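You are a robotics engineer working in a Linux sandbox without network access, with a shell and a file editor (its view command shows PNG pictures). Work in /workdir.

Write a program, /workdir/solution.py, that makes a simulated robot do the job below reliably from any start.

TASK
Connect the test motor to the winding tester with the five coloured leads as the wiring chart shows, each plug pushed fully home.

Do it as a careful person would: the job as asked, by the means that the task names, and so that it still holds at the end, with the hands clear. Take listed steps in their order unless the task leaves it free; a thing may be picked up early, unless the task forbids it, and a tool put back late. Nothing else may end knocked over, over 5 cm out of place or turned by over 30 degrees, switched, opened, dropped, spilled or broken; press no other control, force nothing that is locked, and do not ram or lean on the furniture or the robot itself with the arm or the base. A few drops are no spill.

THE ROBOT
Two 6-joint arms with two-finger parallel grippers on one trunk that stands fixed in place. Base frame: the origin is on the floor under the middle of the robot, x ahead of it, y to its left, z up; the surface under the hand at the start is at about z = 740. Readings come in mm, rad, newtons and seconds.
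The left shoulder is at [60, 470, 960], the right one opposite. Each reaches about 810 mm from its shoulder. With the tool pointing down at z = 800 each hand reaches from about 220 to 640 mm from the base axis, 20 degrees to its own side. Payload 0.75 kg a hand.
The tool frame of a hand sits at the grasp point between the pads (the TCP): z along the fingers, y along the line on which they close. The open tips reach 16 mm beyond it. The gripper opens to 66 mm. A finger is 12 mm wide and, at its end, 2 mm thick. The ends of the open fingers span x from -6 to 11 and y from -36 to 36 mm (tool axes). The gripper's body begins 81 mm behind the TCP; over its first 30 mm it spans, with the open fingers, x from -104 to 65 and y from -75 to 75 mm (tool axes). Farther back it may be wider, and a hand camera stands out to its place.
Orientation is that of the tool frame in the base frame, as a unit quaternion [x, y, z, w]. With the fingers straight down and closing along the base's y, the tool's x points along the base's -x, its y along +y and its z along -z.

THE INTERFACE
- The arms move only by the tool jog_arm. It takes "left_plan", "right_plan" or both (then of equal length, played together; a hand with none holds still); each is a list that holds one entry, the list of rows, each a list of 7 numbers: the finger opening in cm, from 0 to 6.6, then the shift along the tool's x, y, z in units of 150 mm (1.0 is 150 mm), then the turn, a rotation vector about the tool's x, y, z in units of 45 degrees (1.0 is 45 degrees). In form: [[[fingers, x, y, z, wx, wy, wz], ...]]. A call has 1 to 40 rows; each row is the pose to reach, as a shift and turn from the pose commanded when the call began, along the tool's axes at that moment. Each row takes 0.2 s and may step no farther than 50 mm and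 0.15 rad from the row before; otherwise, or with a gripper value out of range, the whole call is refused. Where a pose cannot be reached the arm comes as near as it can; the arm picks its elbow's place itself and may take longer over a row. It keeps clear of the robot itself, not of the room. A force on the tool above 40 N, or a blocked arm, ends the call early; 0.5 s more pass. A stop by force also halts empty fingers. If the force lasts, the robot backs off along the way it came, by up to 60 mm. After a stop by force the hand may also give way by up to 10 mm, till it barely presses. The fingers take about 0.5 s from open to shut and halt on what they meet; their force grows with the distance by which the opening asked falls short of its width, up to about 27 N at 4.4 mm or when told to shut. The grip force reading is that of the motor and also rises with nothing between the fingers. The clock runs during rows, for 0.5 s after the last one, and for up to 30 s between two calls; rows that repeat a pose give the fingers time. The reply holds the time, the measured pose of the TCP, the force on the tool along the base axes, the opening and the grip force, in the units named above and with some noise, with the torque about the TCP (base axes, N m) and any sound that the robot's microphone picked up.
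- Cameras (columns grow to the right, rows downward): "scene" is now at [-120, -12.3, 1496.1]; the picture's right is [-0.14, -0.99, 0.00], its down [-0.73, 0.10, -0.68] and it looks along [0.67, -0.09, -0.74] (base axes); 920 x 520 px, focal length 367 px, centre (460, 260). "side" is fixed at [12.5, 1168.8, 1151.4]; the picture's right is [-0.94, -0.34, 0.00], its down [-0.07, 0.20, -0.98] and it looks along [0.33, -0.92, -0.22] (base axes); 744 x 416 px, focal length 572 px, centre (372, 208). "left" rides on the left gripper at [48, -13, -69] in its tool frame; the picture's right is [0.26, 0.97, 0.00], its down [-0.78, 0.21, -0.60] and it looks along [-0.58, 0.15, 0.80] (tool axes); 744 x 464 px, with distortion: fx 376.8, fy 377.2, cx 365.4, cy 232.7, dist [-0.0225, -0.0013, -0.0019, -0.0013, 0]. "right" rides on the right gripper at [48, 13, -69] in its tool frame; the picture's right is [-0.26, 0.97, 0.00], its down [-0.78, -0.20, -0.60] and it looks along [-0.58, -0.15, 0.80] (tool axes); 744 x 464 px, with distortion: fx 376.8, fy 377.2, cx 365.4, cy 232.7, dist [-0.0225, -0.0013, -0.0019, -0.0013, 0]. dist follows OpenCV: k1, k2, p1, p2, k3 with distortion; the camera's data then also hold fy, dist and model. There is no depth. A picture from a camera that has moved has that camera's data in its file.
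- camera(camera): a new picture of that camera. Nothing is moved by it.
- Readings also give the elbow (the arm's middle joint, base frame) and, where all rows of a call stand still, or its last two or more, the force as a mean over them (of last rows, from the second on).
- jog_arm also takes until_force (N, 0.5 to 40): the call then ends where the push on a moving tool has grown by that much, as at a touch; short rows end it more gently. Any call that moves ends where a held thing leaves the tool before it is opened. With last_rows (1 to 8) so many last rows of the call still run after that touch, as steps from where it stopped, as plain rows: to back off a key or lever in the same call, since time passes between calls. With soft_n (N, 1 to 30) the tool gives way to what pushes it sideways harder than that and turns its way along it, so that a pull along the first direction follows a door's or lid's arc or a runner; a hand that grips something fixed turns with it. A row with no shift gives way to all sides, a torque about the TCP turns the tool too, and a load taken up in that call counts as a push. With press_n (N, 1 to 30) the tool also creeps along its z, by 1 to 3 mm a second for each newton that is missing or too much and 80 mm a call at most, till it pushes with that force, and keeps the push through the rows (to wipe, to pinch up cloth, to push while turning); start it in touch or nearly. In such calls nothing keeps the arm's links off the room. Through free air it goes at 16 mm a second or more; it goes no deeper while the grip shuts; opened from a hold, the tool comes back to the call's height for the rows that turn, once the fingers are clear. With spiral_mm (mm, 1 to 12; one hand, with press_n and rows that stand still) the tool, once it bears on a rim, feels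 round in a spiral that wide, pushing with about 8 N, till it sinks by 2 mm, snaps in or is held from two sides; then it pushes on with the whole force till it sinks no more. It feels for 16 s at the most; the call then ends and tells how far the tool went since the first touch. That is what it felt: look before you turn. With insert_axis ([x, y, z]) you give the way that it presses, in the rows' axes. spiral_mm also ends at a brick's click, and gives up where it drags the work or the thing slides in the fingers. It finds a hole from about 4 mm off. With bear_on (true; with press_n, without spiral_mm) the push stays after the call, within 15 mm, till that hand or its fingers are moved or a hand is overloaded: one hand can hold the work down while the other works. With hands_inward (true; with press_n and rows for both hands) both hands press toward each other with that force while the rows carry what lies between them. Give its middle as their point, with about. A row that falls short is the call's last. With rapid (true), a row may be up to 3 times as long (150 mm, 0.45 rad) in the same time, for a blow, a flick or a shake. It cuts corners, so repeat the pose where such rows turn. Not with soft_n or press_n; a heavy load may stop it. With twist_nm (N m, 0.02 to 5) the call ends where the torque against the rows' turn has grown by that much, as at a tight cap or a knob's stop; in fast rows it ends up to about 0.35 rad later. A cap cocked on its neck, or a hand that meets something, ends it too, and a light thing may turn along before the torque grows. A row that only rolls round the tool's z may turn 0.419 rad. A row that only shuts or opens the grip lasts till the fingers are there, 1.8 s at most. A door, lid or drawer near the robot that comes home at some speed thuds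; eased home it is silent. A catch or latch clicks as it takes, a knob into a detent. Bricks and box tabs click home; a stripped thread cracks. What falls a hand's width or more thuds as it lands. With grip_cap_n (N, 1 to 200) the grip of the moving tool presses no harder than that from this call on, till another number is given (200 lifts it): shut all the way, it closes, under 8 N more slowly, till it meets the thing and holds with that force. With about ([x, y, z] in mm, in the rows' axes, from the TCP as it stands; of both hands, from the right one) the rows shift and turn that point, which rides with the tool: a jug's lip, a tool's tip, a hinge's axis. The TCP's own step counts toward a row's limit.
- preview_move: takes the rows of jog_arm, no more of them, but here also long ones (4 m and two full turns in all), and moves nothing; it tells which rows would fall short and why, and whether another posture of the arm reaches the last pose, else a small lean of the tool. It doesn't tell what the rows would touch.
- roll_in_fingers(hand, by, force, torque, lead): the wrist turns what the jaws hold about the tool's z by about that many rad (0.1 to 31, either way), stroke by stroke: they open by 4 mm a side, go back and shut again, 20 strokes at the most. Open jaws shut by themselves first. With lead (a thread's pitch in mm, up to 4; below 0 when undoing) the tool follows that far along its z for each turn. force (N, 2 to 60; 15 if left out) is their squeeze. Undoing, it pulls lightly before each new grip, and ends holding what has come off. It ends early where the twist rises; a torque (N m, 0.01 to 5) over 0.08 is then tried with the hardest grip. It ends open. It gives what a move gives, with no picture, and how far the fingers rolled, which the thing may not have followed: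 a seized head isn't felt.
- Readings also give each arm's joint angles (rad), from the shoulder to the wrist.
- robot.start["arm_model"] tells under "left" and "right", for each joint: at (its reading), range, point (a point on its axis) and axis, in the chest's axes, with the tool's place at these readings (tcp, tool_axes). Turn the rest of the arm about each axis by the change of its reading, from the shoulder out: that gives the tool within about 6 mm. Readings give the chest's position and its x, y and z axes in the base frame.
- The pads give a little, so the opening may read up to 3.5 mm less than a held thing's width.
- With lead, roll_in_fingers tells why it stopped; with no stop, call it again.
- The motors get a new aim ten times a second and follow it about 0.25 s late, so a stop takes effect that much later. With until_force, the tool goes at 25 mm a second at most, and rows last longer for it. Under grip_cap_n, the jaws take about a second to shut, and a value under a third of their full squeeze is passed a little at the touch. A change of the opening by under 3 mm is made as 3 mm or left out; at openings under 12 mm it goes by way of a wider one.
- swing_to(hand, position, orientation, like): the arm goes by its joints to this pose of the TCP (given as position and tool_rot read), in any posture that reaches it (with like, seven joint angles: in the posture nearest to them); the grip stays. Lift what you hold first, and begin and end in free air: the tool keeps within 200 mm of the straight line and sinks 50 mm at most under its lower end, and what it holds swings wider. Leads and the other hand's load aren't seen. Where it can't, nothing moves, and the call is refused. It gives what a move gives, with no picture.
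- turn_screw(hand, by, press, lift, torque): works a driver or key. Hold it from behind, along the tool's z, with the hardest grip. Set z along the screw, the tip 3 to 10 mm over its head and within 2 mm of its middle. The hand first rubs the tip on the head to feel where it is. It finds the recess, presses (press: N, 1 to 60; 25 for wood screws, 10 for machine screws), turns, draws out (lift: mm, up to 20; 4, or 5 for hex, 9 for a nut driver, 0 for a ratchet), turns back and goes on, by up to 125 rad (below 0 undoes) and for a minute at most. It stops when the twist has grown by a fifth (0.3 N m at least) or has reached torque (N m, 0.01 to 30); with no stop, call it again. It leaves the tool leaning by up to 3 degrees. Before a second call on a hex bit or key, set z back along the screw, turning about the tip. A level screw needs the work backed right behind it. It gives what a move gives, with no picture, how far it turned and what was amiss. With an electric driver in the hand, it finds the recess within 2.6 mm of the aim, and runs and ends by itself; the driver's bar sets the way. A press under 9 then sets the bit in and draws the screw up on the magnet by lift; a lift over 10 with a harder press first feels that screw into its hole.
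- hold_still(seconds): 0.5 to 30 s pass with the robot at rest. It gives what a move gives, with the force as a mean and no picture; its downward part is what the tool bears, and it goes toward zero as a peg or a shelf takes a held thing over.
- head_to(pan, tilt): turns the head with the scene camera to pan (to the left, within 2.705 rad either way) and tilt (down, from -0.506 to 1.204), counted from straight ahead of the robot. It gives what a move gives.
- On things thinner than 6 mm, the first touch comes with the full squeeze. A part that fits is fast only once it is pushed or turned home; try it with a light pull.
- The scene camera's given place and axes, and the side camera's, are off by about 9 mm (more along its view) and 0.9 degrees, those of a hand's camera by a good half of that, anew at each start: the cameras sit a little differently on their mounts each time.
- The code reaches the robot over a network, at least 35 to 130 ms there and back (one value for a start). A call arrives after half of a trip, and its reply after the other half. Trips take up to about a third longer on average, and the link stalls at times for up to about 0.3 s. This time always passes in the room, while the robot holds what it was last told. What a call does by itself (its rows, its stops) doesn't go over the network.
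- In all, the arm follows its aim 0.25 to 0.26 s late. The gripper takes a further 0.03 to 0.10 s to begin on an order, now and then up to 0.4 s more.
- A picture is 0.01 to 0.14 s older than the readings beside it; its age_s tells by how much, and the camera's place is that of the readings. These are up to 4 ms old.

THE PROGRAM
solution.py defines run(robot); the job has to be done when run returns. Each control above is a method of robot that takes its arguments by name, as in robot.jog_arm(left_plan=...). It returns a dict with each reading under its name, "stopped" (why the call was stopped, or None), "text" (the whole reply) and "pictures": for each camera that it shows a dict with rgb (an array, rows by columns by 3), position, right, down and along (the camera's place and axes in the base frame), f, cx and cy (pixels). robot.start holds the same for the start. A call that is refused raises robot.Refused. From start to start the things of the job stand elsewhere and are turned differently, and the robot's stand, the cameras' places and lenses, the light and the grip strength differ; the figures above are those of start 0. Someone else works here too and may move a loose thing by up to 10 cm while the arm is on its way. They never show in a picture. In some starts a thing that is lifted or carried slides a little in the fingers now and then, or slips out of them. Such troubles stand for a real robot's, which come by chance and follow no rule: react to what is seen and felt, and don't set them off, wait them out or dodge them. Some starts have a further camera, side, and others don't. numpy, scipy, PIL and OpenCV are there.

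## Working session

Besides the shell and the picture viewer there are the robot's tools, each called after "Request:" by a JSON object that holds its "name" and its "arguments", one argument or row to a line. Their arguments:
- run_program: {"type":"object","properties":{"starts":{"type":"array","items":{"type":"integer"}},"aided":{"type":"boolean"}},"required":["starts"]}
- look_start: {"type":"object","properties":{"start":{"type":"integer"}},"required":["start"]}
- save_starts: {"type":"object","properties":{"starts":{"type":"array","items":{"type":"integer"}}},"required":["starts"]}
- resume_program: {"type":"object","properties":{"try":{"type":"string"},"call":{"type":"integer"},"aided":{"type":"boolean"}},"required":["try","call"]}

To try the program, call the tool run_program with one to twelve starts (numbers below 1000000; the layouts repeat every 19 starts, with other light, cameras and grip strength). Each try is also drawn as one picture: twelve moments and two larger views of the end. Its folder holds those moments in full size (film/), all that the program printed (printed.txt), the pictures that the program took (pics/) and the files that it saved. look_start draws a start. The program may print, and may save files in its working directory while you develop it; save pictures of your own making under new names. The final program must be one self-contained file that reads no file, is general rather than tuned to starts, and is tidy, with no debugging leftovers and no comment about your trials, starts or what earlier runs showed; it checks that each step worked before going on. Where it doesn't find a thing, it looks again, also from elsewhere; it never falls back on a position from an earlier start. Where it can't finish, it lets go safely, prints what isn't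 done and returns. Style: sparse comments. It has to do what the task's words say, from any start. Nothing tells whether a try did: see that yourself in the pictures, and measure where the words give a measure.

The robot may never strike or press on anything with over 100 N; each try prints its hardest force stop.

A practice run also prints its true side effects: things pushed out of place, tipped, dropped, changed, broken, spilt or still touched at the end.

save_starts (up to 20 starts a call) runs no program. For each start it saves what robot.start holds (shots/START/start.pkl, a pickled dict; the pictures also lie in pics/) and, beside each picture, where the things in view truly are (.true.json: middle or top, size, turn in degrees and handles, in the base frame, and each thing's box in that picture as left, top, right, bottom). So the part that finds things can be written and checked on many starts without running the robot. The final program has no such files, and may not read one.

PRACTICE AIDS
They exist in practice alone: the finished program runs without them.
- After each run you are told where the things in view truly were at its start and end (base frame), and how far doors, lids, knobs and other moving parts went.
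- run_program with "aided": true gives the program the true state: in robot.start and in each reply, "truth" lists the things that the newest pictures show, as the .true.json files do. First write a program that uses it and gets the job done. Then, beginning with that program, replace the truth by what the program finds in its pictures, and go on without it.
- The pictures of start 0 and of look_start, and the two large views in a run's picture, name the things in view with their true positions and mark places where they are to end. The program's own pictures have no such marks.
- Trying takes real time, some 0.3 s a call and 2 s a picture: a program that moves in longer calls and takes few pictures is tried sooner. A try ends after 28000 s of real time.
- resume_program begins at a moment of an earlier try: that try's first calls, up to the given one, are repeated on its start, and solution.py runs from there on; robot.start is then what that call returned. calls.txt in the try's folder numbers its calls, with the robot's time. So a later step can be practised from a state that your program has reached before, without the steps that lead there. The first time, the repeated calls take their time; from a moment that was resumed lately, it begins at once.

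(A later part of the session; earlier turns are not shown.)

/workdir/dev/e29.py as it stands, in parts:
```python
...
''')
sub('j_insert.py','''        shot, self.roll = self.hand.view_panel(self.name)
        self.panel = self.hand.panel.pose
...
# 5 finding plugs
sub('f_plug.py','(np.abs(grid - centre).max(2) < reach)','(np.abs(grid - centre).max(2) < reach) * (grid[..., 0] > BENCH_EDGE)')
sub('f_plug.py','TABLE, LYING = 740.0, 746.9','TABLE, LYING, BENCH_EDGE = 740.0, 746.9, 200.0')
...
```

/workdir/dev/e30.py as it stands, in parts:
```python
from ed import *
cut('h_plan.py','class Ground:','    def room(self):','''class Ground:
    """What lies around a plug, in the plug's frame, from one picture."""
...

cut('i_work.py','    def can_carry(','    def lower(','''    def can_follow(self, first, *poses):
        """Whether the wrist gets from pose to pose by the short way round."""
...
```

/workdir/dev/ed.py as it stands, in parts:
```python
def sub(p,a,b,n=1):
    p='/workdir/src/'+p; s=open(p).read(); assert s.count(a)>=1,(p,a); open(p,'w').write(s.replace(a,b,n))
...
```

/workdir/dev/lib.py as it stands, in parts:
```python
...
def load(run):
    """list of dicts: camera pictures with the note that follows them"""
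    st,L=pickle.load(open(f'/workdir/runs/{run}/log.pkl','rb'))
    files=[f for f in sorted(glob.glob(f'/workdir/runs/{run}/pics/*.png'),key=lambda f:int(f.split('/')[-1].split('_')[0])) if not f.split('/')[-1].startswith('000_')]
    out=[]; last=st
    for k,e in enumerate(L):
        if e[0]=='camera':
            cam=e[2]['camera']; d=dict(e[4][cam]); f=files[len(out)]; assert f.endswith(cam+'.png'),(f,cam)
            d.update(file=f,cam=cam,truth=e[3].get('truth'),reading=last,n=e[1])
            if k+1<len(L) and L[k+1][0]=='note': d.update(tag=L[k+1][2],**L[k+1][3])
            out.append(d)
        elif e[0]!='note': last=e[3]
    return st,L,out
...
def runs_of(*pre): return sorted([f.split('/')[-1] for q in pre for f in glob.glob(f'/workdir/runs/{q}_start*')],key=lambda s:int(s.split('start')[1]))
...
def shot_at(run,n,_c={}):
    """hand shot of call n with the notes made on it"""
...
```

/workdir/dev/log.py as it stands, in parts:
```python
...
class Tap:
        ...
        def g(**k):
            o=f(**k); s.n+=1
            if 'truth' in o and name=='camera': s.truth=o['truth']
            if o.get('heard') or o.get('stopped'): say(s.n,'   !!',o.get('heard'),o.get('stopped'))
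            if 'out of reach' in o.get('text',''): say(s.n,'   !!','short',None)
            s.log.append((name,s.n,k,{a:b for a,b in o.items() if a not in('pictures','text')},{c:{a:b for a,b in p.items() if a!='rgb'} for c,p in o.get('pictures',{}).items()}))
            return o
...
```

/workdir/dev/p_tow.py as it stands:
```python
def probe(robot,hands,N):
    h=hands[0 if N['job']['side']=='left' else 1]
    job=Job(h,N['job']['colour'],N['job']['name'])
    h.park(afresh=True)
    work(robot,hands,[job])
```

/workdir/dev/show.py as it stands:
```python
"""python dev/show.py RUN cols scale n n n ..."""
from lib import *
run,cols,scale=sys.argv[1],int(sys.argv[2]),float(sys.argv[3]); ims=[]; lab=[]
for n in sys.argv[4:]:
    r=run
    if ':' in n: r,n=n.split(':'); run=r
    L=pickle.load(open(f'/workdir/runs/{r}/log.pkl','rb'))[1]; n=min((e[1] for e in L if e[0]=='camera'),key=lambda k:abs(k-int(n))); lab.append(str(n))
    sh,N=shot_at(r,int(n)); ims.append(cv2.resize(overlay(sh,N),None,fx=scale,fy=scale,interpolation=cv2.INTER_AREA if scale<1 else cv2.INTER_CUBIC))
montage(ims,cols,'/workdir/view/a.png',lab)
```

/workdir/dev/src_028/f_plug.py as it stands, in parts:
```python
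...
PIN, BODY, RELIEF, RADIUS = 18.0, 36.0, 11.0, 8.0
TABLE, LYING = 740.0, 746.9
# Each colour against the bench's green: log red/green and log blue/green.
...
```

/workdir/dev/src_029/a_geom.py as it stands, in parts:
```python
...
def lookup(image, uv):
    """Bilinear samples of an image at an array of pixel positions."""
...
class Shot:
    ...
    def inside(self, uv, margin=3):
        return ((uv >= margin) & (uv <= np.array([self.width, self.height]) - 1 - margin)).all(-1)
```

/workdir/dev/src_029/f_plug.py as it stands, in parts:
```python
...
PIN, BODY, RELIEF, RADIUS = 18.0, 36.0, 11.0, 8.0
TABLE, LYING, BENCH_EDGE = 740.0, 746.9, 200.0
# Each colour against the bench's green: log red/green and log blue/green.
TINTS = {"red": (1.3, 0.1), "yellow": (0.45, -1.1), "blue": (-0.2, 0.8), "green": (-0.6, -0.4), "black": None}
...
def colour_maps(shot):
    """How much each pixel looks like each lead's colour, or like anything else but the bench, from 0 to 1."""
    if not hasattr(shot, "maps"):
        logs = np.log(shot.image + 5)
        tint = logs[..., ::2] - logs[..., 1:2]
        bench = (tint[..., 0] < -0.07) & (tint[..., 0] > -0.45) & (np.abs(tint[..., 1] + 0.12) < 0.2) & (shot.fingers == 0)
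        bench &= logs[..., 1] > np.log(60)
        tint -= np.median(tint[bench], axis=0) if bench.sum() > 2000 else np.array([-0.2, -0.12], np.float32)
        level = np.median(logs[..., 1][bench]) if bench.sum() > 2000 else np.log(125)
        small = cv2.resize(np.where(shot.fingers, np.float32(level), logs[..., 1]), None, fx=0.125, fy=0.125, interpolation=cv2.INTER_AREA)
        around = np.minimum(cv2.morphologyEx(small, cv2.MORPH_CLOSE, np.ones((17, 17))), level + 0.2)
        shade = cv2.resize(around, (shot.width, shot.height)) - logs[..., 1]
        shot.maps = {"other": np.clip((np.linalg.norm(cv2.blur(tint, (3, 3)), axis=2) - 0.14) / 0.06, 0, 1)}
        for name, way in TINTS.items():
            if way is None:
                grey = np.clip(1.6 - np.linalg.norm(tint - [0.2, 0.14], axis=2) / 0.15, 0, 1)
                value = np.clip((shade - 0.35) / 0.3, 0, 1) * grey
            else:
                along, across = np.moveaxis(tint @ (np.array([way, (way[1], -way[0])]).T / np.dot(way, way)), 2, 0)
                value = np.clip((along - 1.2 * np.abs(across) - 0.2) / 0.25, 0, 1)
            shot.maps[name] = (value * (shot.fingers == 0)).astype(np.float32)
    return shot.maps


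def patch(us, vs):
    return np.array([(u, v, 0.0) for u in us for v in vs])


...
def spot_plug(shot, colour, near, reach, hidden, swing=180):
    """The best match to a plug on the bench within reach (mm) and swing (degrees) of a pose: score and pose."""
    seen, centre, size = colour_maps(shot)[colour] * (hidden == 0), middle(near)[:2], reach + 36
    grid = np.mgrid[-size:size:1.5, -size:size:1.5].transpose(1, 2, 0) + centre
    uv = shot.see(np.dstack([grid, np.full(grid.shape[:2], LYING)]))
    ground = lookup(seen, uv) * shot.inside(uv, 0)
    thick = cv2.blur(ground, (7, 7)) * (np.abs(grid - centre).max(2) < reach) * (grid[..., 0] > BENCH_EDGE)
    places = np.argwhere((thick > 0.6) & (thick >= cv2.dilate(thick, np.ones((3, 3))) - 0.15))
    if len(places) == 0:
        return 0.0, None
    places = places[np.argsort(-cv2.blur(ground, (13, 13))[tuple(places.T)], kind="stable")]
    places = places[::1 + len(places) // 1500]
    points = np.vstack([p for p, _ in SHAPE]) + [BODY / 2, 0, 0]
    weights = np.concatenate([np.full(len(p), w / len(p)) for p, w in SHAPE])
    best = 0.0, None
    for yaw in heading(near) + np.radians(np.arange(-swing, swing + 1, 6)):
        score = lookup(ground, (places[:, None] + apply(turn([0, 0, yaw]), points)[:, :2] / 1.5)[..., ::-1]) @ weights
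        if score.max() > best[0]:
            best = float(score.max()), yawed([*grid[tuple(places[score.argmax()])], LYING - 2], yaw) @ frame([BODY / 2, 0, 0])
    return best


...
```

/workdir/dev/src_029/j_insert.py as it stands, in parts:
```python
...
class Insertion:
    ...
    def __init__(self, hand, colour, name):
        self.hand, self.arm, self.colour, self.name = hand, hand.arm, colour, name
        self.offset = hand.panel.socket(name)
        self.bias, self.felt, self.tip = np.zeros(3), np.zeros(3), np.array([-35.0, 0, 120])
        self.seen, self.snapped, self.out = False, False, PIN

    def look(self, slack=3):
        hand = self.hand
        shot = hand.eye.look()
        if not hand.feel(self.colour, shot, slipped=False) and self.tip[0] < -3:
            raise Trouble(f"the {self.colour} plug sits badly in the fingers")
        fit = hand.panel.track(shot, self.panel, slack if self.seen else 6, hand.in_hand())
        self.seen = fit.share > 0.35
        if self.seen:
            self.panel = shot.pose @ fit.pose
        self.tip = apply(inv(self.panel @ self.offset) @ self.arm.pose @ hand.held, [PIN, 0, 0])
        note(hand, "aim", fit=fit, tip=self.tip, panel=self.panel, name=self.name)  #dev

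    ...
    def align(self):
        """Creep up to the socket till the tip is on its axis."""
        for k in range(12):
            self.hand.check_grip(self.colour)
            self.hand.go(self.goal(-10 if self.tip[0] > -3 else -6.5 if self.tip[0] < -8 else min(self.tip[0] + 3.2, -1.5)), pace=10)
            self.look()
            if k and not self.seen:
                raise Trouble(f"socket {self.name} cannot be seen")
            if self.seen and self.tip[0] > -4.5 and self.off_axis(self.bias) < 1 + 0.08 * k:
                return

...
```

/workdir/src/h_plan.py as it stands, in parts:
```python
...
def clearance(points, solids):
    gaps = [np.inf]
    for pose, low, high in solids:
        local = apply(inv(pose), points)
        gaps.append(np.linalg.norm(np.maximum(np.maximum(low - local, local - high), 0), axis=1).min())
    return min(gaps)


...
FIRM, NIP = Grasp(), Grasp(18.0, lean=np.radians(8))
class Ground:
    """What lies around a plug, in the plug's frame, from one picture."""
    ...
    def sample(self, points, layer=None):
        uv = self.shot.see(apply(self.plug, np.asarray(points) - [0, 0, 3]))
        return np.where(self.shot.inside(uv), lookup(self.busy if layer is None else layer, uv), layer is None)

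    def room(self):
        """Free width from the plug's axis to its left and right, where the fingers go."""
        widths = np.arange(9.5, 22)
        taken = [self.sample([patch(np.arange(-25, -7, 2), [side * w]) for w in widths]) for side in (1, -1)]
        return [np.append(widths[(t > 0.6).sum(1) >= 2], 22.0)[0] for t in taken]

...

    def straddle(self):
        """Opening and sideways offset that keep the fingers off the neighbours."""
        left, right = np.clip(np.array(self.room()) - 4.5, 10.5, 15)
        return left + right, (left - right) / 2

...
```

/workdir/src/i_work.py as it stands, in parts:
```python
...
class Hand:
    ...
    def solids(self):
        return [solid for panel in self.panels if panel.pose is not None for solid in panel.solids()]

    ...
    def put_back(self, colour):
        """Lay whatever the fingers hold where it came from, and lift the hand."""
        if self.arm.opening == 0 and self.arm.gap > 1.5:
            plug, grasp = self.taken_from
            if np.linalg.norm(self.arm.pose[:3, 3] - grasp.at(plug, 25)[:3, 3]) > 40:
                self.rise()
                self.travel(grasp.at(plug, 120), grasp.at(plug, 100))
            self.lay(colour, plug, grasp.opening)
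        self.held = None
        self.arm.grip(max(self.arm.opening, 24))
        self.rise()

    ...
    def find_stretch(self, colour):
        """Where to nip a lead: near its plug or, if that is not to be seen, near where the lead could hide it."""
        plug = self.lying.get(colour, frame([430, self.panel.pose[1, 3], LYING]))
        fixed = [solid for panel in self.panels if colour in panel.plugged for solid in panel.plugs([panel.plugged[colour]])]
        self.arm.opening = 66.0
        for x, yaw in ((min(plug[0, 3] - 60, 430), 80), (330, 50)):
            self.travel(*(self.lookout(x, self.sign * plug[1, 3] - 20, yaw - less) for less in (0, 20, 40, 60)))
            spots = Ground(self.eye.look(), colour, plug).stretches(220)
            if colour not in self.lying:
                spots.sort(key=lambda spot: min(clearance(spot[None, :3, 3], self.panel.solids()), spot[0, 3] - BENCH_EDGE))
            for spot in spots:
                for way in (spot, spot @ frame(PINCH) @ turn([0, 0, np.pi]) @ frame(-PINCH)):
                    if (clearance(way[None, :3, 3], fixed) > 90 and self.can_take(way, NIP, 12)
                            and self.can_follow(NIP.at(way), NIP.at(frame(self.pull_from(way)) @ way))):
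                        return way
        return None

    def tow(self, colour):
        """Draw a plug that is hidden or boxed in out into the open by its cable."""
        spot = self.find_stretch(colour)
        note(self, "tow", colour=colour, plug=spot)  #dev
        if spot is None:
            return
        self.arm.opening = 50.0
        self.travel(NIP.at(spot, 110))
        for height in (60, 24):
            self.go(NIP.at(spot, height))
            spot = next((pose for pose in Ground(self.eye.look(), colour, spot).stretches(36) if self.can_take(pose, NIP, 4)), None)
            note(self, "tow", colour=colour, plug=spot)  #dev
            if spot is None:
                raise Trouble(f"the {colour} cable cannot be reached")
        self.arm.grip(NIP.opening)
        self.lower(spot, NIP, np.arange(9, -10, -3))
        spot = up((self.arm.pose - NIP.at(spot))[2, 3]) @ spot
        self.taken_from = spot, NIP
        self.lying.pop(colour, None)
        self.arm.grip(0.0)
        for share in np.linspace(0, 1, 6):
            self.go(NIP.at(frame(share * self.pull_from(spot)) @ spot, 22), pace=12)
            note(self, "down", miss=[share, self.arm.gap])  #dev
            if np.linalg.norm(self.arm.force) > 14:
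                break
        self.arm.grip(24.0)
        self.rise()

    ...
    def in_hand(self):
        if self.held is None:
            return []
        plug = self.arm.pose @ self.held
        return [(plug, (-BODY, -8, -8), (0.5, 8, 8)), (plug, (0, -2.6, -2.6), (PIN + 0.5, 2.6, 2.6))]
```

Request:
{"name": "resume_program", "arguments": {
  "try": "029_start40",
  "call": 621
}}

```text
start 40: the program ran to its end; ended at 808 s after 107 calls; force stops 0; side effects: none; picture: runs/030_start40/film.png
truly, at the start (base frame, mm): red test lead middle [362.0, 147.0, 743.0]; red plug middle [343.0, 467.0, 747.0], turned 3.0 degrees; red plug middle [382.0, -173.0, 747.0], turned 3.0 degrees; yellow test lead middle [257.0, -1.0, 743.0]; yellow plug middle [257.0, 320.0, 747.0], turned 0.0 degrees; yellow plug middle [257.0, -321.0, 747.0], turned 0.0 degrees; blue test lead middle [437.0, 100.0, 743.0]; blue plug middle [429.0, 420.0, 747.0], turned 1.0 degrees; blue plug middle [445.0, -221.0, 747.0], turned 1.0 degrees; black test lead middle [483.0, 4.0, 743.0]; black plug middle [500.0, 324.0, 747.0], turned -3.0 degrees; black plug middle [465.0, -316.0, 747.0], turned -3.0 degrees; green test lead middle [318.0, 110.0, 743.0]; green plug middle [306.0, 430.0, 747.0], turned 2.0 degrees; green plug middle [329.0, -211.0, 747.0], turned 2.0 degrees; test motor middle [629.0, -145.0, 810.0], turned -97.0 degrees
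truly, at the end (base frame, mm): red test lead middle [429.0, 68.0, 767.0]; red plug middle [531.0, 255.0, 782.0], turned -85.0 degrees; red plug middle [529.0, -92.0, 782.0], turned 83.0 degrees; yellow test lead middle [391.0, 32.0, 760.0]; yellow plug middle [534.0, 215.0, 782.0], turned -85.0 degrees; yellow plug middle [535.0, -52.0, 782.0], turned 83.0 degrees; blue test lead middle [388.0, 28.0, 759.0]; blue plug middle [538.0, 175.0, 782.0], turned -85.0 degrees; blue plug middle [519.0, -171.0, 782.0], turned -97.0 degrees; black test lead middle [390.0, -45.0, 755.0]; black plug middle [541.0, 136.0, 782.0], turned -85.0 degrees; black plug middle [515.0, -211.0, 782.0], turned 83.0 degrees; green test lead middle [375.0, 0.0, 758.0]; green plug middle [545.0, 96.0, 782.0], turned 95.0 degrees; green plug middle [525.0, -131.0, 782.0], turned -97.0 degrees; thumb nut middle [355.0, 550.0, 747.0], turned -90.0 degrees
```

```bash
cd /workdir; cut -c1-150 runs/030_start40/notes.txt | head -60; cd dev; python show.py 030_start40 3 0.62 $(grep -E 'tow|sight|survey' ../runs/030_start40/notes.txt | awk '{print $1}' | uniq | head -12)
```

```text
3 l job green E set()
5 l sight green score 0.83 plug [520. 310. 742.] 111 0.65/95
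5 l size {'red': 2}
6 l job green E set()
8 l sight green score 0.82 plug [520. 310. 742.] 111 0.63/92
8 l ground [22. 22.] gap_to 0.00 False
10 l tow green plug [401. 129. 742.] 63
13 l tow green plug [386. 137. 742.] 63
15 l tow green plug [390. 135. 742.] 63
17 l down [1.  0.2 8.5] F [-2.  4.  2.]
18 l down [1.4 1.3 4.8] F [0. 0. 2.]
19 l down [1.1 0.5 4.9] F [-3.  5.  7.]
20 l down [ 0.9 -0.1  4.7] F [-2.  4. 13.]
23 l down [0. 0.] F [ 3. -3. -2.]
24 l down [0.2 0. ] F [ 3. -4. -2.]
25 l down [0.4 0. ] F [ 2. -4. -2.]
26 l down [0.6 0. ] F [ 2. -3. -2.]
27 l down [0.8 0. ] F [ 2. -3. -1.]
28 l down [1. 0.] F [ 3. -4. -2.]
32 l survey green score 0.90 plug [402. 275. 745.] 114
34 l survey green score 0.89 plug [398. 274. 745.] 114
36 l sight green score 0.93 plug [402. 275. 745.] 114 0.80/117
36 l ground [22. 22.] gap_to 0.00 False
36 l shift plug [397. 278. 742.] 115 place [382. 281. 742.] 90 grasp [-17.   0.  10.] 0
39 l sight green score 0.95 plug [397. 278. 742.] 115 0.67/99
41 l sight green score 0.98 plug [397. 280. 745.] 116 0.64/94
43 l down [0.7 1.4 4.5] F [ 0. -0.  1.]
44 l down [ 0.2 -0.2  1.8] F [-2.  1.  1.]
45 l down [ 0.1 -0.1 -0.6] F [-1.  2.  1.]
48 l feel green 0.84/87 [-1.4 -0.1  7.1] [ -1. -25.   0.] gap 14.6
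50 l down [-0.2  0.1  5.5] F [ 1. -1.  1.]
51 l down [0.2 0.7 1.1] F [-2.  2.  1.]
52 l down [-0.9 -0.4 -0.1] F [0. 0. 2.]
57 l sight green score 0.79 plug [382. 280. 745.] 90 0.82/111
57 l crept [ 1.9  1.5 -2.5] yaw 0.04
58 l down [-0.4 -0.4  2.2] F [ 1. -0.  1.]
59 l down [-0.1 -0.2  0.7] F [-2.  2.  5.]
62 l feel green 0.87/96 [ 0.3  0.3 -0.2] [-2.  1.  1.] gap 14.6
65 l hoist 0
67 l view 0.84/217 panel [546. 170. 782.] 6
67 l feel green 0.83/93 [ 0.2  0.2 -0.5] [-2.  2.  1.] gap 14.6
69 l feel green 0.82/91 [ 0.2  0.2 -0.3] [-2.  1.  1.] gap 14.6
69 l aim 1.00/40 [-20.7  -0.9  43.1] E
71 l feel green 0.79/89 [ 0.2  0.2 -0.3] [-3.  1.  1.] gap 14.6
71 l aim 1.00/16 [-9.9 -0.2  0.4] E
71 l bias [0. 0. 0.]
73 l feel green 0.81/90 [ 0.1  0.2 -0.2] [-3.  0.  1.] gap 14.6
73 l aim 1.00/28 [-5.4 -2.1  0.3] E
75 l feel green 0.79/87 [ 0.1  0.2 -0.1] [-2.  0.  1.] gap 14.6
75 l aim 1.00/33 [-2.9  1.1 -0.4] E
77 l feel green 0.82/92 [ 0.1  0.2 -0.1] [-2.  0.  1.] gap 14.6
77 l aim 1.00/15 [-10.1  -1.7  -3.8] E
79 l feel green 0.79/89 [ 0.1  0.2 -0.1] [-2.  0.  1.] gap 14.6
79 l aim 1.00/24 [-8.   0.3 -0.5] E
81 l feel green 0.82/90 [ 0.1  0.2 -0.1] [-2.  0.  1.] gap 14.6
81 l aim 1.00/25 [-6.6 -0.6 -0.2] E
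83 l feel green 0.80/89 [ 0.1  0.2 -0.1] [-2. -0.  1.] gap 14.6
83 l aim 1.00/29 [-3.8  1.3 -1.2] E
85 l feel green 0.80/89 [ 0.1  0.1 -0.1] [-3. -0.  1.] gap 14.6
85 l aim 1.00/40 [-0.9  0.5  0.4] E
```

View /workdir/view/a.png

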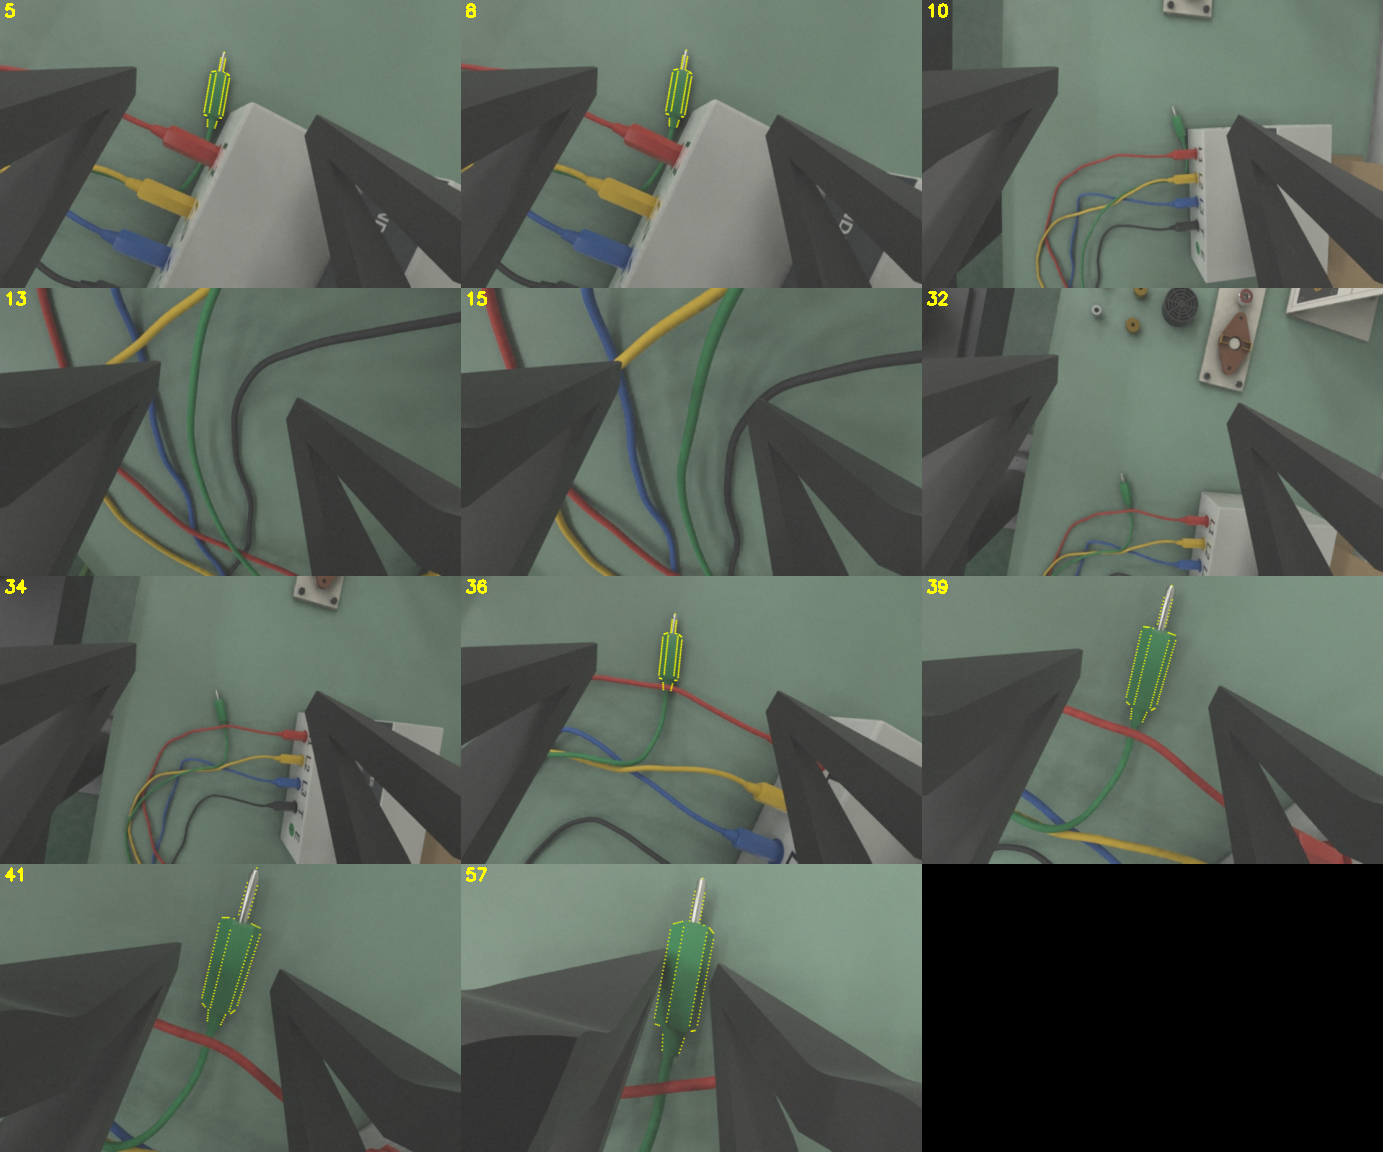

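```bash
cd /workdir/dev; python show.py 030_start40 3 0.62 65 67 69 71 75 85; cat ../runs/029_*/notes.txt | awk '$3=="aim"{split($4,a,"/"); c=a[2]; k=(c<20?"<20":c<40?"<40":c<60?"<60":"ok"); n[k" "$NF]++} END{for(k in n) print k,n[k]}' | sort | tr '\n' ';'
```

```text
<20 E 2;<20 U 1;<20 V 5;<40 E 13;<40 L1 1;<40 L2 1;<40 PE 1;<40 U 1;<40 V 25;<40 W 1;<60 E 24;<60 L1 3;<60 L2 2;<60 PE 1;<60 PTC 2;<60 T 5;<60 U 7;<60 V 46;<60 W 1;ok E 123;ok L1 150;ok L2 165;ok L3 154;ok PE 176;ok PTC 155;ok T 188;ok U 159;ok V 82;ok W 165;
```

View /workdir/view/a.png

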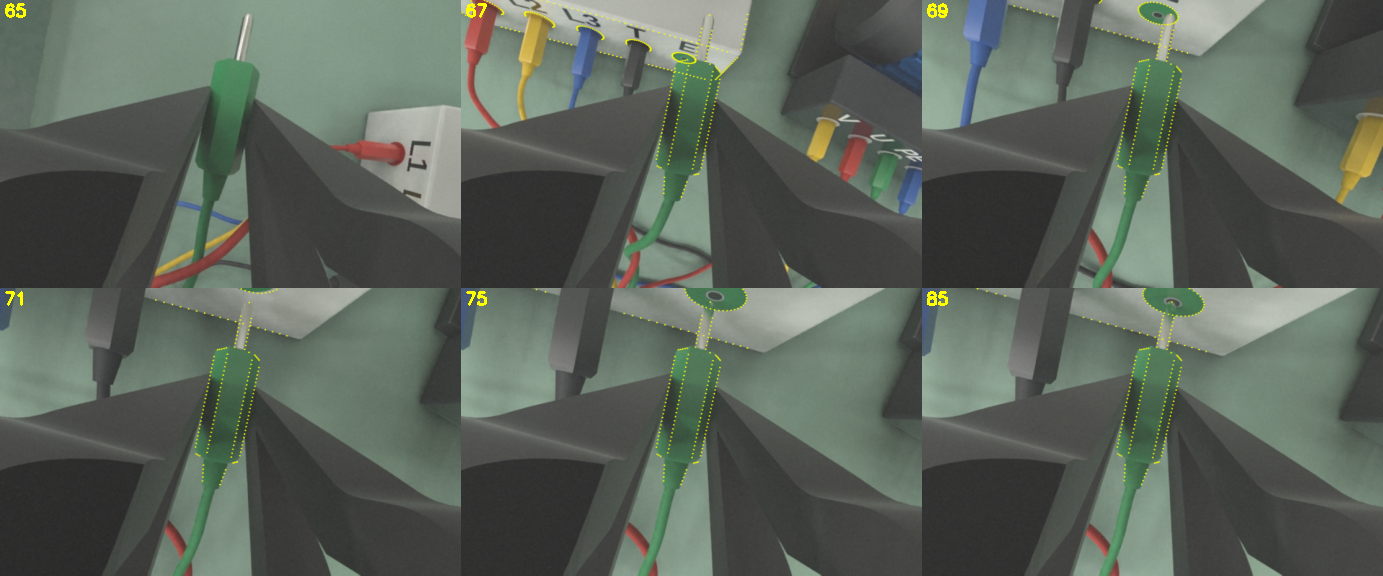

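```bash
cd /workdir/dev; cat > e31.py <<'EOF'
from ed import *
sub('i_work.py','''        self.taken_from = spot, NIP
''','')
sub('i_work.py','arm.opening == 0 and self.arm.gap > 1.5','arm.opening == 0 and self.arm.gap > 6')
sub('j_insert.py','self.seen, self.snapped, self.out = False, False, PIN','self.blind, self.snapped, self.out = 0, False, PIN')
sub('j_insert.py','''slack if self.seen else 6, hand.in_hand())
        self.seen = fit.share > 0.35
        if self.seen:
''','''6 if self.blind else slack, hand.in_hand())
        self.blind = 0 if fit.share > 0.35 else self.blind + 1
        if not self.blind:
''')
sub('j_insert.py','if k and not self.seen:','if self.blind > 3:')
sub('j_insert.py','if self.seen and self.tip[0] > -4.5','if not self.blind and self.tip[0] > -4.5')
EOF
python e31.py; grep -n trouble ../runs/029_start35/notes.txt | head -5; python res.py 029_start35 $(grep trouble ../runs/029_start35/notes.txt | sed -n 4p | awk '{print $1}') p_tow.py
```

```text
190:222 r trouble the black plug cannot be found
199:238 r trouble there is no room to take the black plug
580:625 r trouble there is no room to take the black plug
607:679 r trouble the black plug cannot be found
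690:793 r trouble the black plug cannot be found
state of call 679
```

Request:
{"name": "resume_program", "arguments": {
  "try": "029_start35",
  "call": 793
}}

```text
start 35: the program ran to its end; ended at 1625 s after 614 calls; force stops 1, the hardest at 40 N; side effects: none; picture: runs/031_start35/film.png
truly, at the start (base frame, mm): red test lead middle [459.0, -30.0, 743.0]; red plug middle [471.0, 291.0, 747.0], turned -1.0 degrees; red plug middle [456.0, -351.0, 747.0], turned 2.0 degrees; yellow test lead middle [279.0, -81.0, 743.0]; yellow plug middle [278.0, 240.0, 747.0], turned 0.0 degrees; yellow plug middle [279.0, -401.0, 747.0], turned 0.0 degrees; blue test lead middle [484.0, -113.0, 743.0]; blue plug middle [446.0, 206.0, 747.0], turned 6.0 degrees; blue plug middle [525.0, -430.0, 747.0], turned 7.0 degrees; black test lead middle [491.0, -123.0, 745.0]; black plug middle [490.0, 181.0, 747.0], turned 22.0 degrees; black plug middle [480.0, -431.0, 747.0], turned 13.0 degrees; green test lead middle [340.0, -105.0, 743.0]; green plug middle [321.0, 215.0, 747.0], turned 4.0 degrees; green plug middle [360.0, -425.0, 747.0], turned 4.0 degrees; winding tester middle [621.0, 10.0, 802.0], turned -84.0 degrees
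truly, at the end (base frame, mm): red test lead middle [425.0, -124.0, 777.0]; red plug middle [514.0, 80.0, 782.0], turned -84.0 degrees; red plug middle [526.0, -214.0, 782.0], turned 89.0 degrees; yellow test lead middle [383.0, -109.0, 761.0]; yellow plug middle [518.0, 40.0, 782.0], turned -84.0 degrees; yellow plug middle [530.0, -174.0, 782.0], turned 90.0 degrees; blue test lead middle [412.0, -163.0, 757.0]; blue plug middle [522.0, 1.0, 782.0], turned -85.0 degrees; blue plug middle [529.0, -294.0, 782.0], turned 90.0 degrees; black test lead middle [333.0, -91.0, 754.0]; black plug middle [525.0, -39.0, 782.0], turned -85.0 degrees; black plug middle [373.0, -190.0, 754.0], turned -113.0 degrees; green test lead middle [367.0, -143.0, 756.0]; green plug middle [530.0, -79.0, 782.0], turned -85.0 degrees; green plug middle [529.0, -254.0, 782.0], turned 90.0 degrees; fan cowl middle [425.0, 450.0, 752.0], turned -90.0 degrees
PTC: the black plug cannot be found
PTC: the black plug cannot be found
PTC: the black plug cannot be found
PTC: the black plug cannot be found
PTC: the black plug cannot be found
PTC: the black plug cannot be found
PTC: the black plug cannot be found
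PTC: the black plug cannot be found
PTC: the black plug is not where it was
PTC: the arm was stopped
```

```bash
cd /workdir; grep -vE 'survey|down|aim|feel|press' runs/031_start35/notes.txt | cut -c1-130 | head -90
```

```text
3 r job black PTC set()
9 r sight black score 0.43 plug [ 243. -229.  745.] -66 None
23 r sight black score 0.54 plug [ 222. -207.  745.] -24 None
37 r sight black score 0.39 plug [ 235. -151.  745.] 102 0.24/35
51 r sight black score 0.43 plug [ 238. -238.  745.] 96 None
65 r sight black score 0.41 plug [ 243. -202.  745.] 66 None
65 r trouble the black plug cannot be found
69 r job black PTC set()
71 r tow black plug [327. -76. 747.] -90
74 r tow black plug [318. -82. 747.] -84
76 r tow black plug [316. -82. 747.] -84
97 r sight black score 0.38 plug [ 237. -189.  745.] 96 None
111 r sight black score 0.00 plug [ 226. -210.  745.] -24 None
125 r sight black score 0.00 plug [238. -52. 745.] 6 None
139 r sight black score 0.41 plug [ 235. -110.  745.] 102 0.21/31
145 r sight black score 0.45 plug [ 240. -207.  745.] 96 0.25/37
145 r trouble the black plug cannot be found
149 r job black PTC set()
155 r sight black score 0.39 plug [ 241. -228.  745.] -66 None
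169 r sight black score 0.00 plug [ 223. -212.  745.] -30 None
183 r sight black score 0.45 plug [ 241. -115.  745.] 96 0.22/32
197 r sight black score 0.34 plug [ 236. -111.  745.] -90 None
203 r sight black score 0.39 plug [ 245. -247.  745.] -78 0.31/45
203 r trouble the black plug cannot be found
207 r job black PTC set()
209 r sight black score 0.00 plug [ 215. -151.  743.] 62 None
215 r sight black score 0.41 plug [ 233. -200.  745.] 102 None
229 r sight black score 0.30 plug [ 235. -192.  745.] -96 None
243 r sight black score 0.00 plug [ 225. -212.  745.] -24 None
257 r sight black score 0.30 plug [ 209. -192.  745.] -102 None
257 r trouble the black plug cannot be found
261 r job black PTC set()
267 r sight black score 0.40 plug [ 233. -197.  745.] 102 None
281 r sight black score 0.00 plug [ 222. -207.  745.] -24 None
295 r sight black score 0.30 plug [ 235. -188.  745.] -96 None
309 r sight black score 0.29 plug [ 209. -189.  745.] -102 None
315 r sight black score 0.43 plug [ 237. -206.  745.] 96 0.20/30
315 r trouble the black plug cannot be found
319 r job black PTC set()
321 r tow black plug [ 408. -171.  747.] -54
324 r tow black plug [ 391. -165.  747.] -54
326 r tow black plug [ 391. -165.  747.] -54
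348 r sight black score 0.41 plug [ 237. -186.  745.] 96 None
362 r sight black score 0.50 plug [ 226. -210.  745.] -24 None
368 r sight black score 0.47 plug [ 235. -110.  745.] 102 None
382 r sight black score 0.52 plug [ 482. -233.  745.] -90 None
396 r sight black score 0.48 plug [ 237. -166.  745.] 96 None
396 r trouble the black plug cannot be found
400 r job black PTC set()
406 r sight black score 0.46 plug [ 232. -195.  745.] 102 0.38/46
408 r sight black score 0.52 plug [278. -75. 744.] 120 0.08/11
414 r sight black score 0.42 plug [ 238. -189.  745.] 96 0.29/43
428 r sight black score 0.54 plug [ 482. -233.  745.] -90 None
442 r sight black score 0.48 plug [ 235. -110.  745.] 102 None
442 r trouble the black plug cannot be found
446 r job black PTC set()
450 r tow black None
456 r sight black score 0.39 plug [ 243. -228.  745.] -66 None
470 r sight black score 0.49 plug [ 479. -235.  745.] -84 0.35/51
470 r ground [9.5 9.5] gap_to 0.00 True
472 r tow black plug [ 401. -176.  744.] -15
475 r tow black plug [ 385. -174.  744.] -15
477 r tow black plug [ 385. -176.  744.] -21
502 r sight black score 0.39 plug [ 222. -207.  745.] -24 0.61/46
504 r sight black score 0.56 plug [260. -90. 743.] -101 0.35/52
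506 r sight black score 0.50 plug [227. -21. 743.] 91 0.48/59
508 r sight black score 0.52 plug [279. -53. 748.] 73 0.33/32
510 r sight black score 0.49 plug [226. -91. 745.] -90 0.46/56
510 r trouble the black plug cannot be found
514 r job black PTC set()
516 r sight black score 0.46 plug [274. -76. 744.] -116 0.40/59
516 r size {'yellow': np.float64(3.5)}
517 r job black PTC set()
519 r sight black score 0.47 plug [272. -83. 745.] -114 0.46/67
519 r ground [9.5 9.5] gap_to 136.33 True
519 r shift plug [282. -58. 745.] 78 place [332. -92. 745.] -70 grasp [-17.  -3.  12.] -2
523 r sight black score 0.36 plug [282. -58. 745.] 78 None
523 r trouble the black plug is not where it was
528 r job black PTC set()
534 r sight black score 0.43 plug [ 237. -192.  745.] 96 None
548 r sight black score 0.33 plug [ 225. -210.  745.] -24 None
562 r sight black score 0.66 plug [ 432. -155.  745.] 120 0.54/80
562 r size {'yellow': np.float64(3.5)}
563 r job black PTC set()
565 r sight black score 0.59 plug [ 445. -207.  747.] -73 0.53/78
565 r ground [9.5 9.5] gap_to 4.96 True
565 r shift plug [ 445. -207.  748.] -73 place [ 415. -174.  748.] -70 grasp [-17.  -7.  13.] -4
568 r sight black score 0.48 plug [ 445. -207.  748.] -73 0.42/51
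570 r sight black score 0.44 plug [ 438. -200.  748.] -72 0.44/54
588 r sight black score 0.73 plug [ 416. -173.  747.] -71 0.62/84
```

```bash
cd /workdir/dev; grep -A40 '^588' ../runs/031_start35/notes.txt | cut -c1-150; python show.py 031_start35 3 0.62 5 7 9 23 71 76 321 382 472 502 516 562
```

```text
588 r sight black score 0.73 plug [ 416. -173.  747.] -71 0.62/84
588 r crept [ 2.1  3.3 -1.1] yaw -0.26
589 r down [0.4 0.6 3.5] F [-2. -4.  8.]
590 r down [0.2 0.7 3.1] F [ 0. -1.  8.]
593 r feel black 0.59/67 [-1.1 -0.7 -1.8] [ 3.  1. -2.] gap 14.8
596 r hoist 0
598 r view 0.67/217 panel [ 543. -242.  784.] 1
598 r feel black 0.69/76 [-1.7 -1.1 -0.3] [ 1.  2. -2.] gap 14.8
600 r feel black 0.67/74 [-1.6 -1.1 -0.4] [ 1.  2. -2.] gap 14.8
600 r aim 0.73/104 [-18.9  10.9  40.6] PTC
601    !! None stopped in row 2 (right hand): the force on the tool passed its limit at 40 N (the readings are from after the stop); the commanded pos
601 r trouble the arm was stopped
605 r down [ 2.8 -1.1  4.7] F [-3. -3.  3.]
606 r down [1.1 2.3 3.7] F [-4. -5.  5.]
607 r down [0.5 0.8 2.1] F [1. 1. 8.]
```

View /workdir/view/a.png

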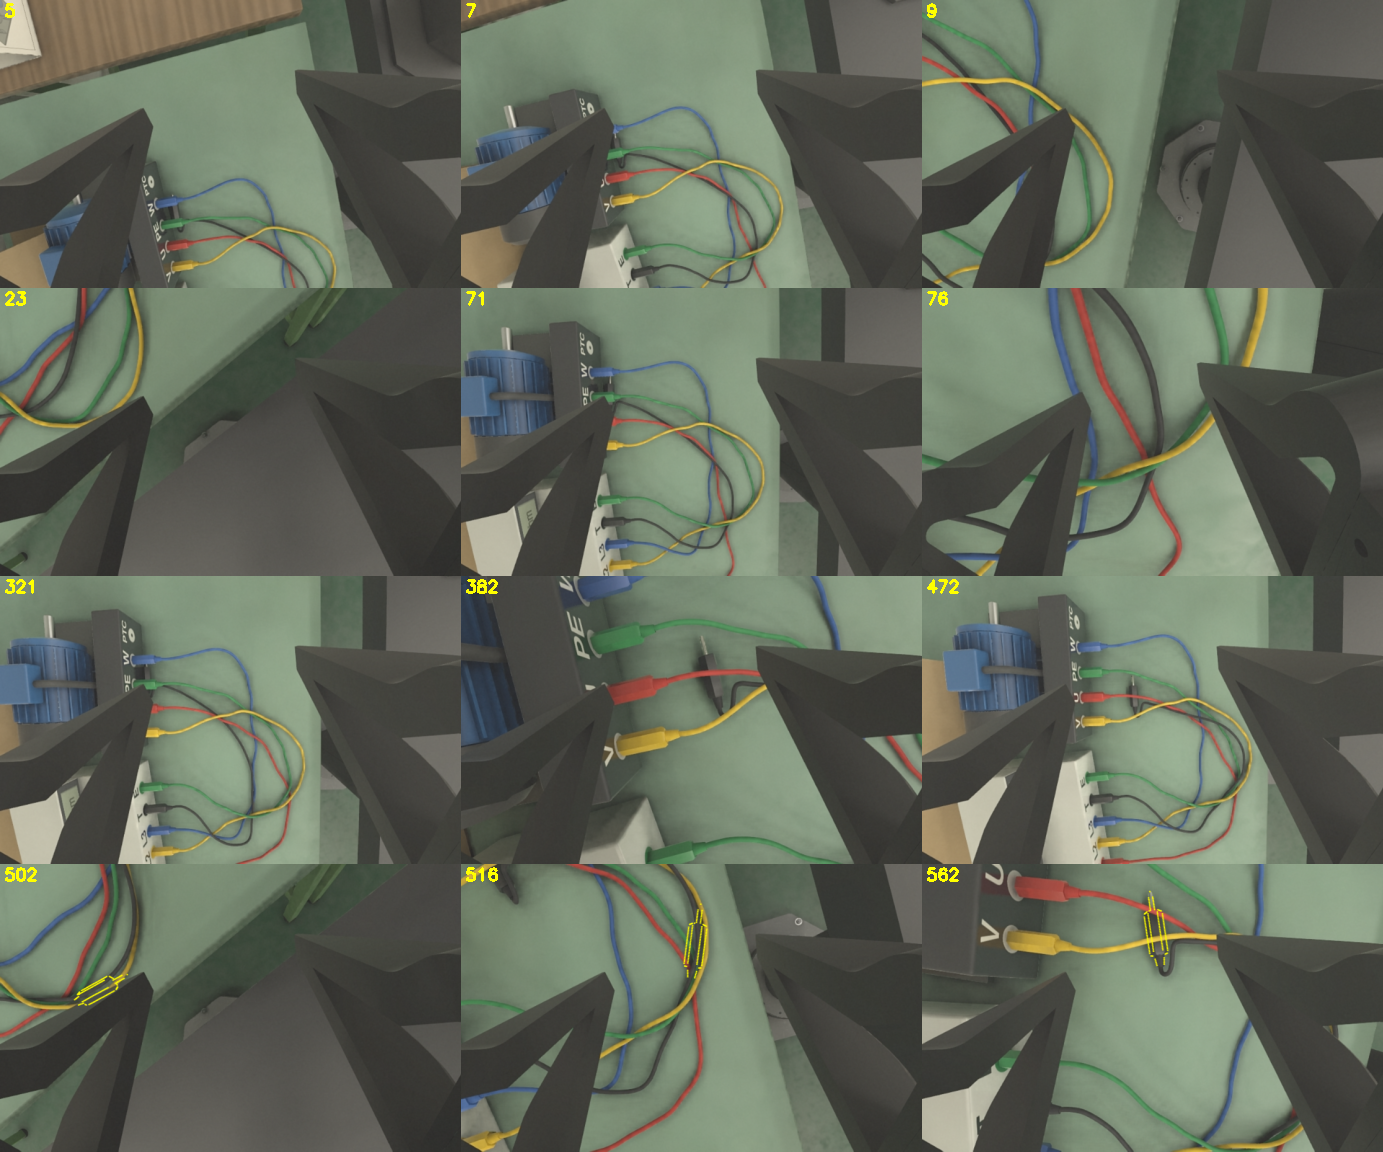

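```bash
cd /workdir/dev; cat > e32.py <<'EOF'
from ed import *
sub('f_plug.py','''        for name, way in TINTS.items():
            if way is None:''','''        shot.bench = ((1 - shot.maps["other"]) * (logs[..., 1] > level - 0.35)).astype(np.float32)
        for name, way in TINTS.items():
            if way is None:''')
sub('f_plug.py','''    ground = lookup(seen, uv) * shot.inside(uv, 0)
    thick = cv2.blur(ground, (7, 7)) * (np.abs(grid - centre).max(2) < reach) * (grid[..., 0] > BENCH_EDGE)
''','''    ground = lookup(seen, uv) * shot.inside(uv, 0)
    shown = shot.inside(uv, 0) & (lookup(shot.fingers, uv) == 0)
    on_top = ((lookup(shot.bench, uv) * shown).sum(1) > 0.15 * shown.sum(1)) & (grid[:, 0, 0] > 190) | (grid[:, 0, 0] > 280)
    thick = cv2.blur(ground, (7, 7)) * (np.abs(grid - centre).max(2) < reach) * on_top[:, None]
''')
sub('f_plug.py','TABLE, LYING, BENCH_EDGE = 740.0, 746.9, 200.0','TABLE, LYING = 740.0, 746.9')
sub('i_work.py','''min(clearance(spot[None, :3, 3], self.panel.solids()), spot[0, 3] - BENCH_EDGE))''','''min(clearance(spot[None, :3, 3], self.panel.solids()), 4 * (spot[0, 3] - 240)))''')
sub('h_plan.py','''    def straddle(self):''','''    def covered(self):
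        """Whether something lies across the plug's body."""
        return self.sample([patch((x,), (-4, -2, 0, 2, 4)) for x in np.arange(-31, -4)], self.own).mean(1).min() < 0.4

    def straddle(self):''')
EOF
python e32.py; cat > c4.py <<'EOF'
from lib import *
n=0
for run in runs_of(*sys.argv[1:]):
    st,L=pickle.load(open(f'/workdir/runs/{run}/log.pkl','rb'))
    notes=[e for e in L if e[0]=='note']
    for a,b in zip(notes,notes[1:]):
        if a[2]=='sight' and b[2]=='ground':
            sh,_=shot_at(run,a[1]); col=a[3]['colour']; g=Ground(sh,col,b[3]['lying'][col]); n+=1
            v=g.sample([patch((x,), (-4, -2, 0, 2, 4)) for x in np.arange(-31, -4)], g.own).mean(1).min()
            if v<0.7: print(run,a[1],col,np.array(g.room()),'%.2f'%v)
print(n)
EOF
python c4.py 028 029 031
cat > c5.py <<'EOF'
from lib import *
n=0
for run in runs_of(*sys.argv[1:]):
    st,L=pickle.load(open(f'/workdir/runs/{run}/log.pkl','rb'))
    for e in [e for e in L if e[0]=='note' and e[2] in('survey','sight') and e[3]['plug'] is not None and e[3]['plug'][0,3]<285][:14]:
        sh,_=shot_at(run,e[1]); v=e[3]
        s,p=spot_plug(sh,v['colour'],v['plug'],60,sh.fingers); n+=1
        if v['colour']=='black' or s<v['score']-0.15: print(run,e[1],e[2],v['colour'],v['plug'][:2,3].round(),'%.2f -> %.2f'%(v['score'],s),None if p is None else p[:2,3].round())
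print(n)
EOF
python c5.py 029 031
```

```text
028_start35 152 black [22.  20.5] 0.62
031_start35 470 black [9.5 9.5] 0.00
031_start35 519 black [9.5 9.5] 0.49
031_start35 565 black [9.5 9.5] 0.00
290
029_start35 190 survey black [ 233. -192.] 0.79 -> 0.79 [ 233. -192.]
029_start35 192 survey black [ 235. -112.] 0.58 -> 0.58 [ 235. -112.]
029_start35 194 sight black [ 233. -192.] 0.42 -> 0.00 None
029_start35 198 survey black [ 238. -110.] 0.34 -> 0.34 [ 238. -110.]
029_start35 200 survey black [ 223. -207.] 0.56 -> 0.38 [ 259. -228.]
029_start35 202 survey black [ 232. -163.] 0.50 -> 0.00 None
029_start35 204 survey black [238. -54.] 0.50 -> 0.00 None
029_start35 208 sight black [ 223. -207.] 0.00 -> 0.00 None
029_start35 212 survey black [ 238. -112.] 0.32 -> 0.32 [ 238. -112.]
029_start35 214 survey black [ 238. -184.] 0.50 -> 0.55 [ 246. -221.]
029_start35 216 survey black [ 234. -165.] 0.51 -> 0.00 None
029_start35 218 survey black [238. -52.] 0.51 -> 0.00 None
031_start35 5 survey black [ 243. -229.] 0.79 -> 0.79 [ 243. -229.]
031_start35 7 survey black [ 236. -113.] 0.49 -> 0.49 [ 236. -113.]
031_start35 9 sight black [ 243. -229.] 0.43 -> 0.00 None
031_start35 13 survey black [ 236. -110.] 0.43 -> 0.43 [ 236. -110.]
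031_start35 15 survey black [ 222. -207.] 0.56 -> 0.38 [ 259. -228.]
031_start35 17 survey black [ 236. -165.] 0.47 -> 0.00 None
031_start35 19 survey black [228.  15.] 0.51 -> 0.00 None
031_start35 21 survey black [ 238. -239.] 0.51 -> 0.00 None
031_start35 23 sight black [ 222. -207.] 0.54 -> 0.00 None
031_start35 29 survey black [ 237. -188.] 0.48 -> 0.55 [ 246. -221.]
031_start35 31 survey black [ 232. -165.] 0.46 -> 0.00 None
031_start35 33 survey black [229.  16.] 0.50 -> 0.00 None
031_start35 35 survey black [ 235. -151.] 0.55 -> 0.00 None
031_start35 37 sight black [ 235. -151.] 0.39 -> 0.00 None
029_start44 22 survey yellow [216. 262.] 0.78 -> 0.62 [221. 263.]
029_start44 162 sight yellow [216. 262.] 0.94 -> 0.67 [241. 238.]
029_start44 165 sight yellow [221. 283.] 0.94 -> 0.69 [241. 238.]
029_start44 168 sight yellow [220. 282.] 0.97 -> 0.65 [240. 234.]
029_start44 170 sight yellow [218. 278.] 0.95 -> 0.71 [240. 238.]
029_start45 221 survey black [ 228. -230.] 0.56 -> 0.00 None
029_start45 223 survey black [ 219. -141.] 0.57 -> 0.00 None
029_start45 225 survey black [229. -69.] 0.51 -> 0.00 None
029_start45 229 sight black [ 219. -141.] 0.23 -> 0.00 None
137
```

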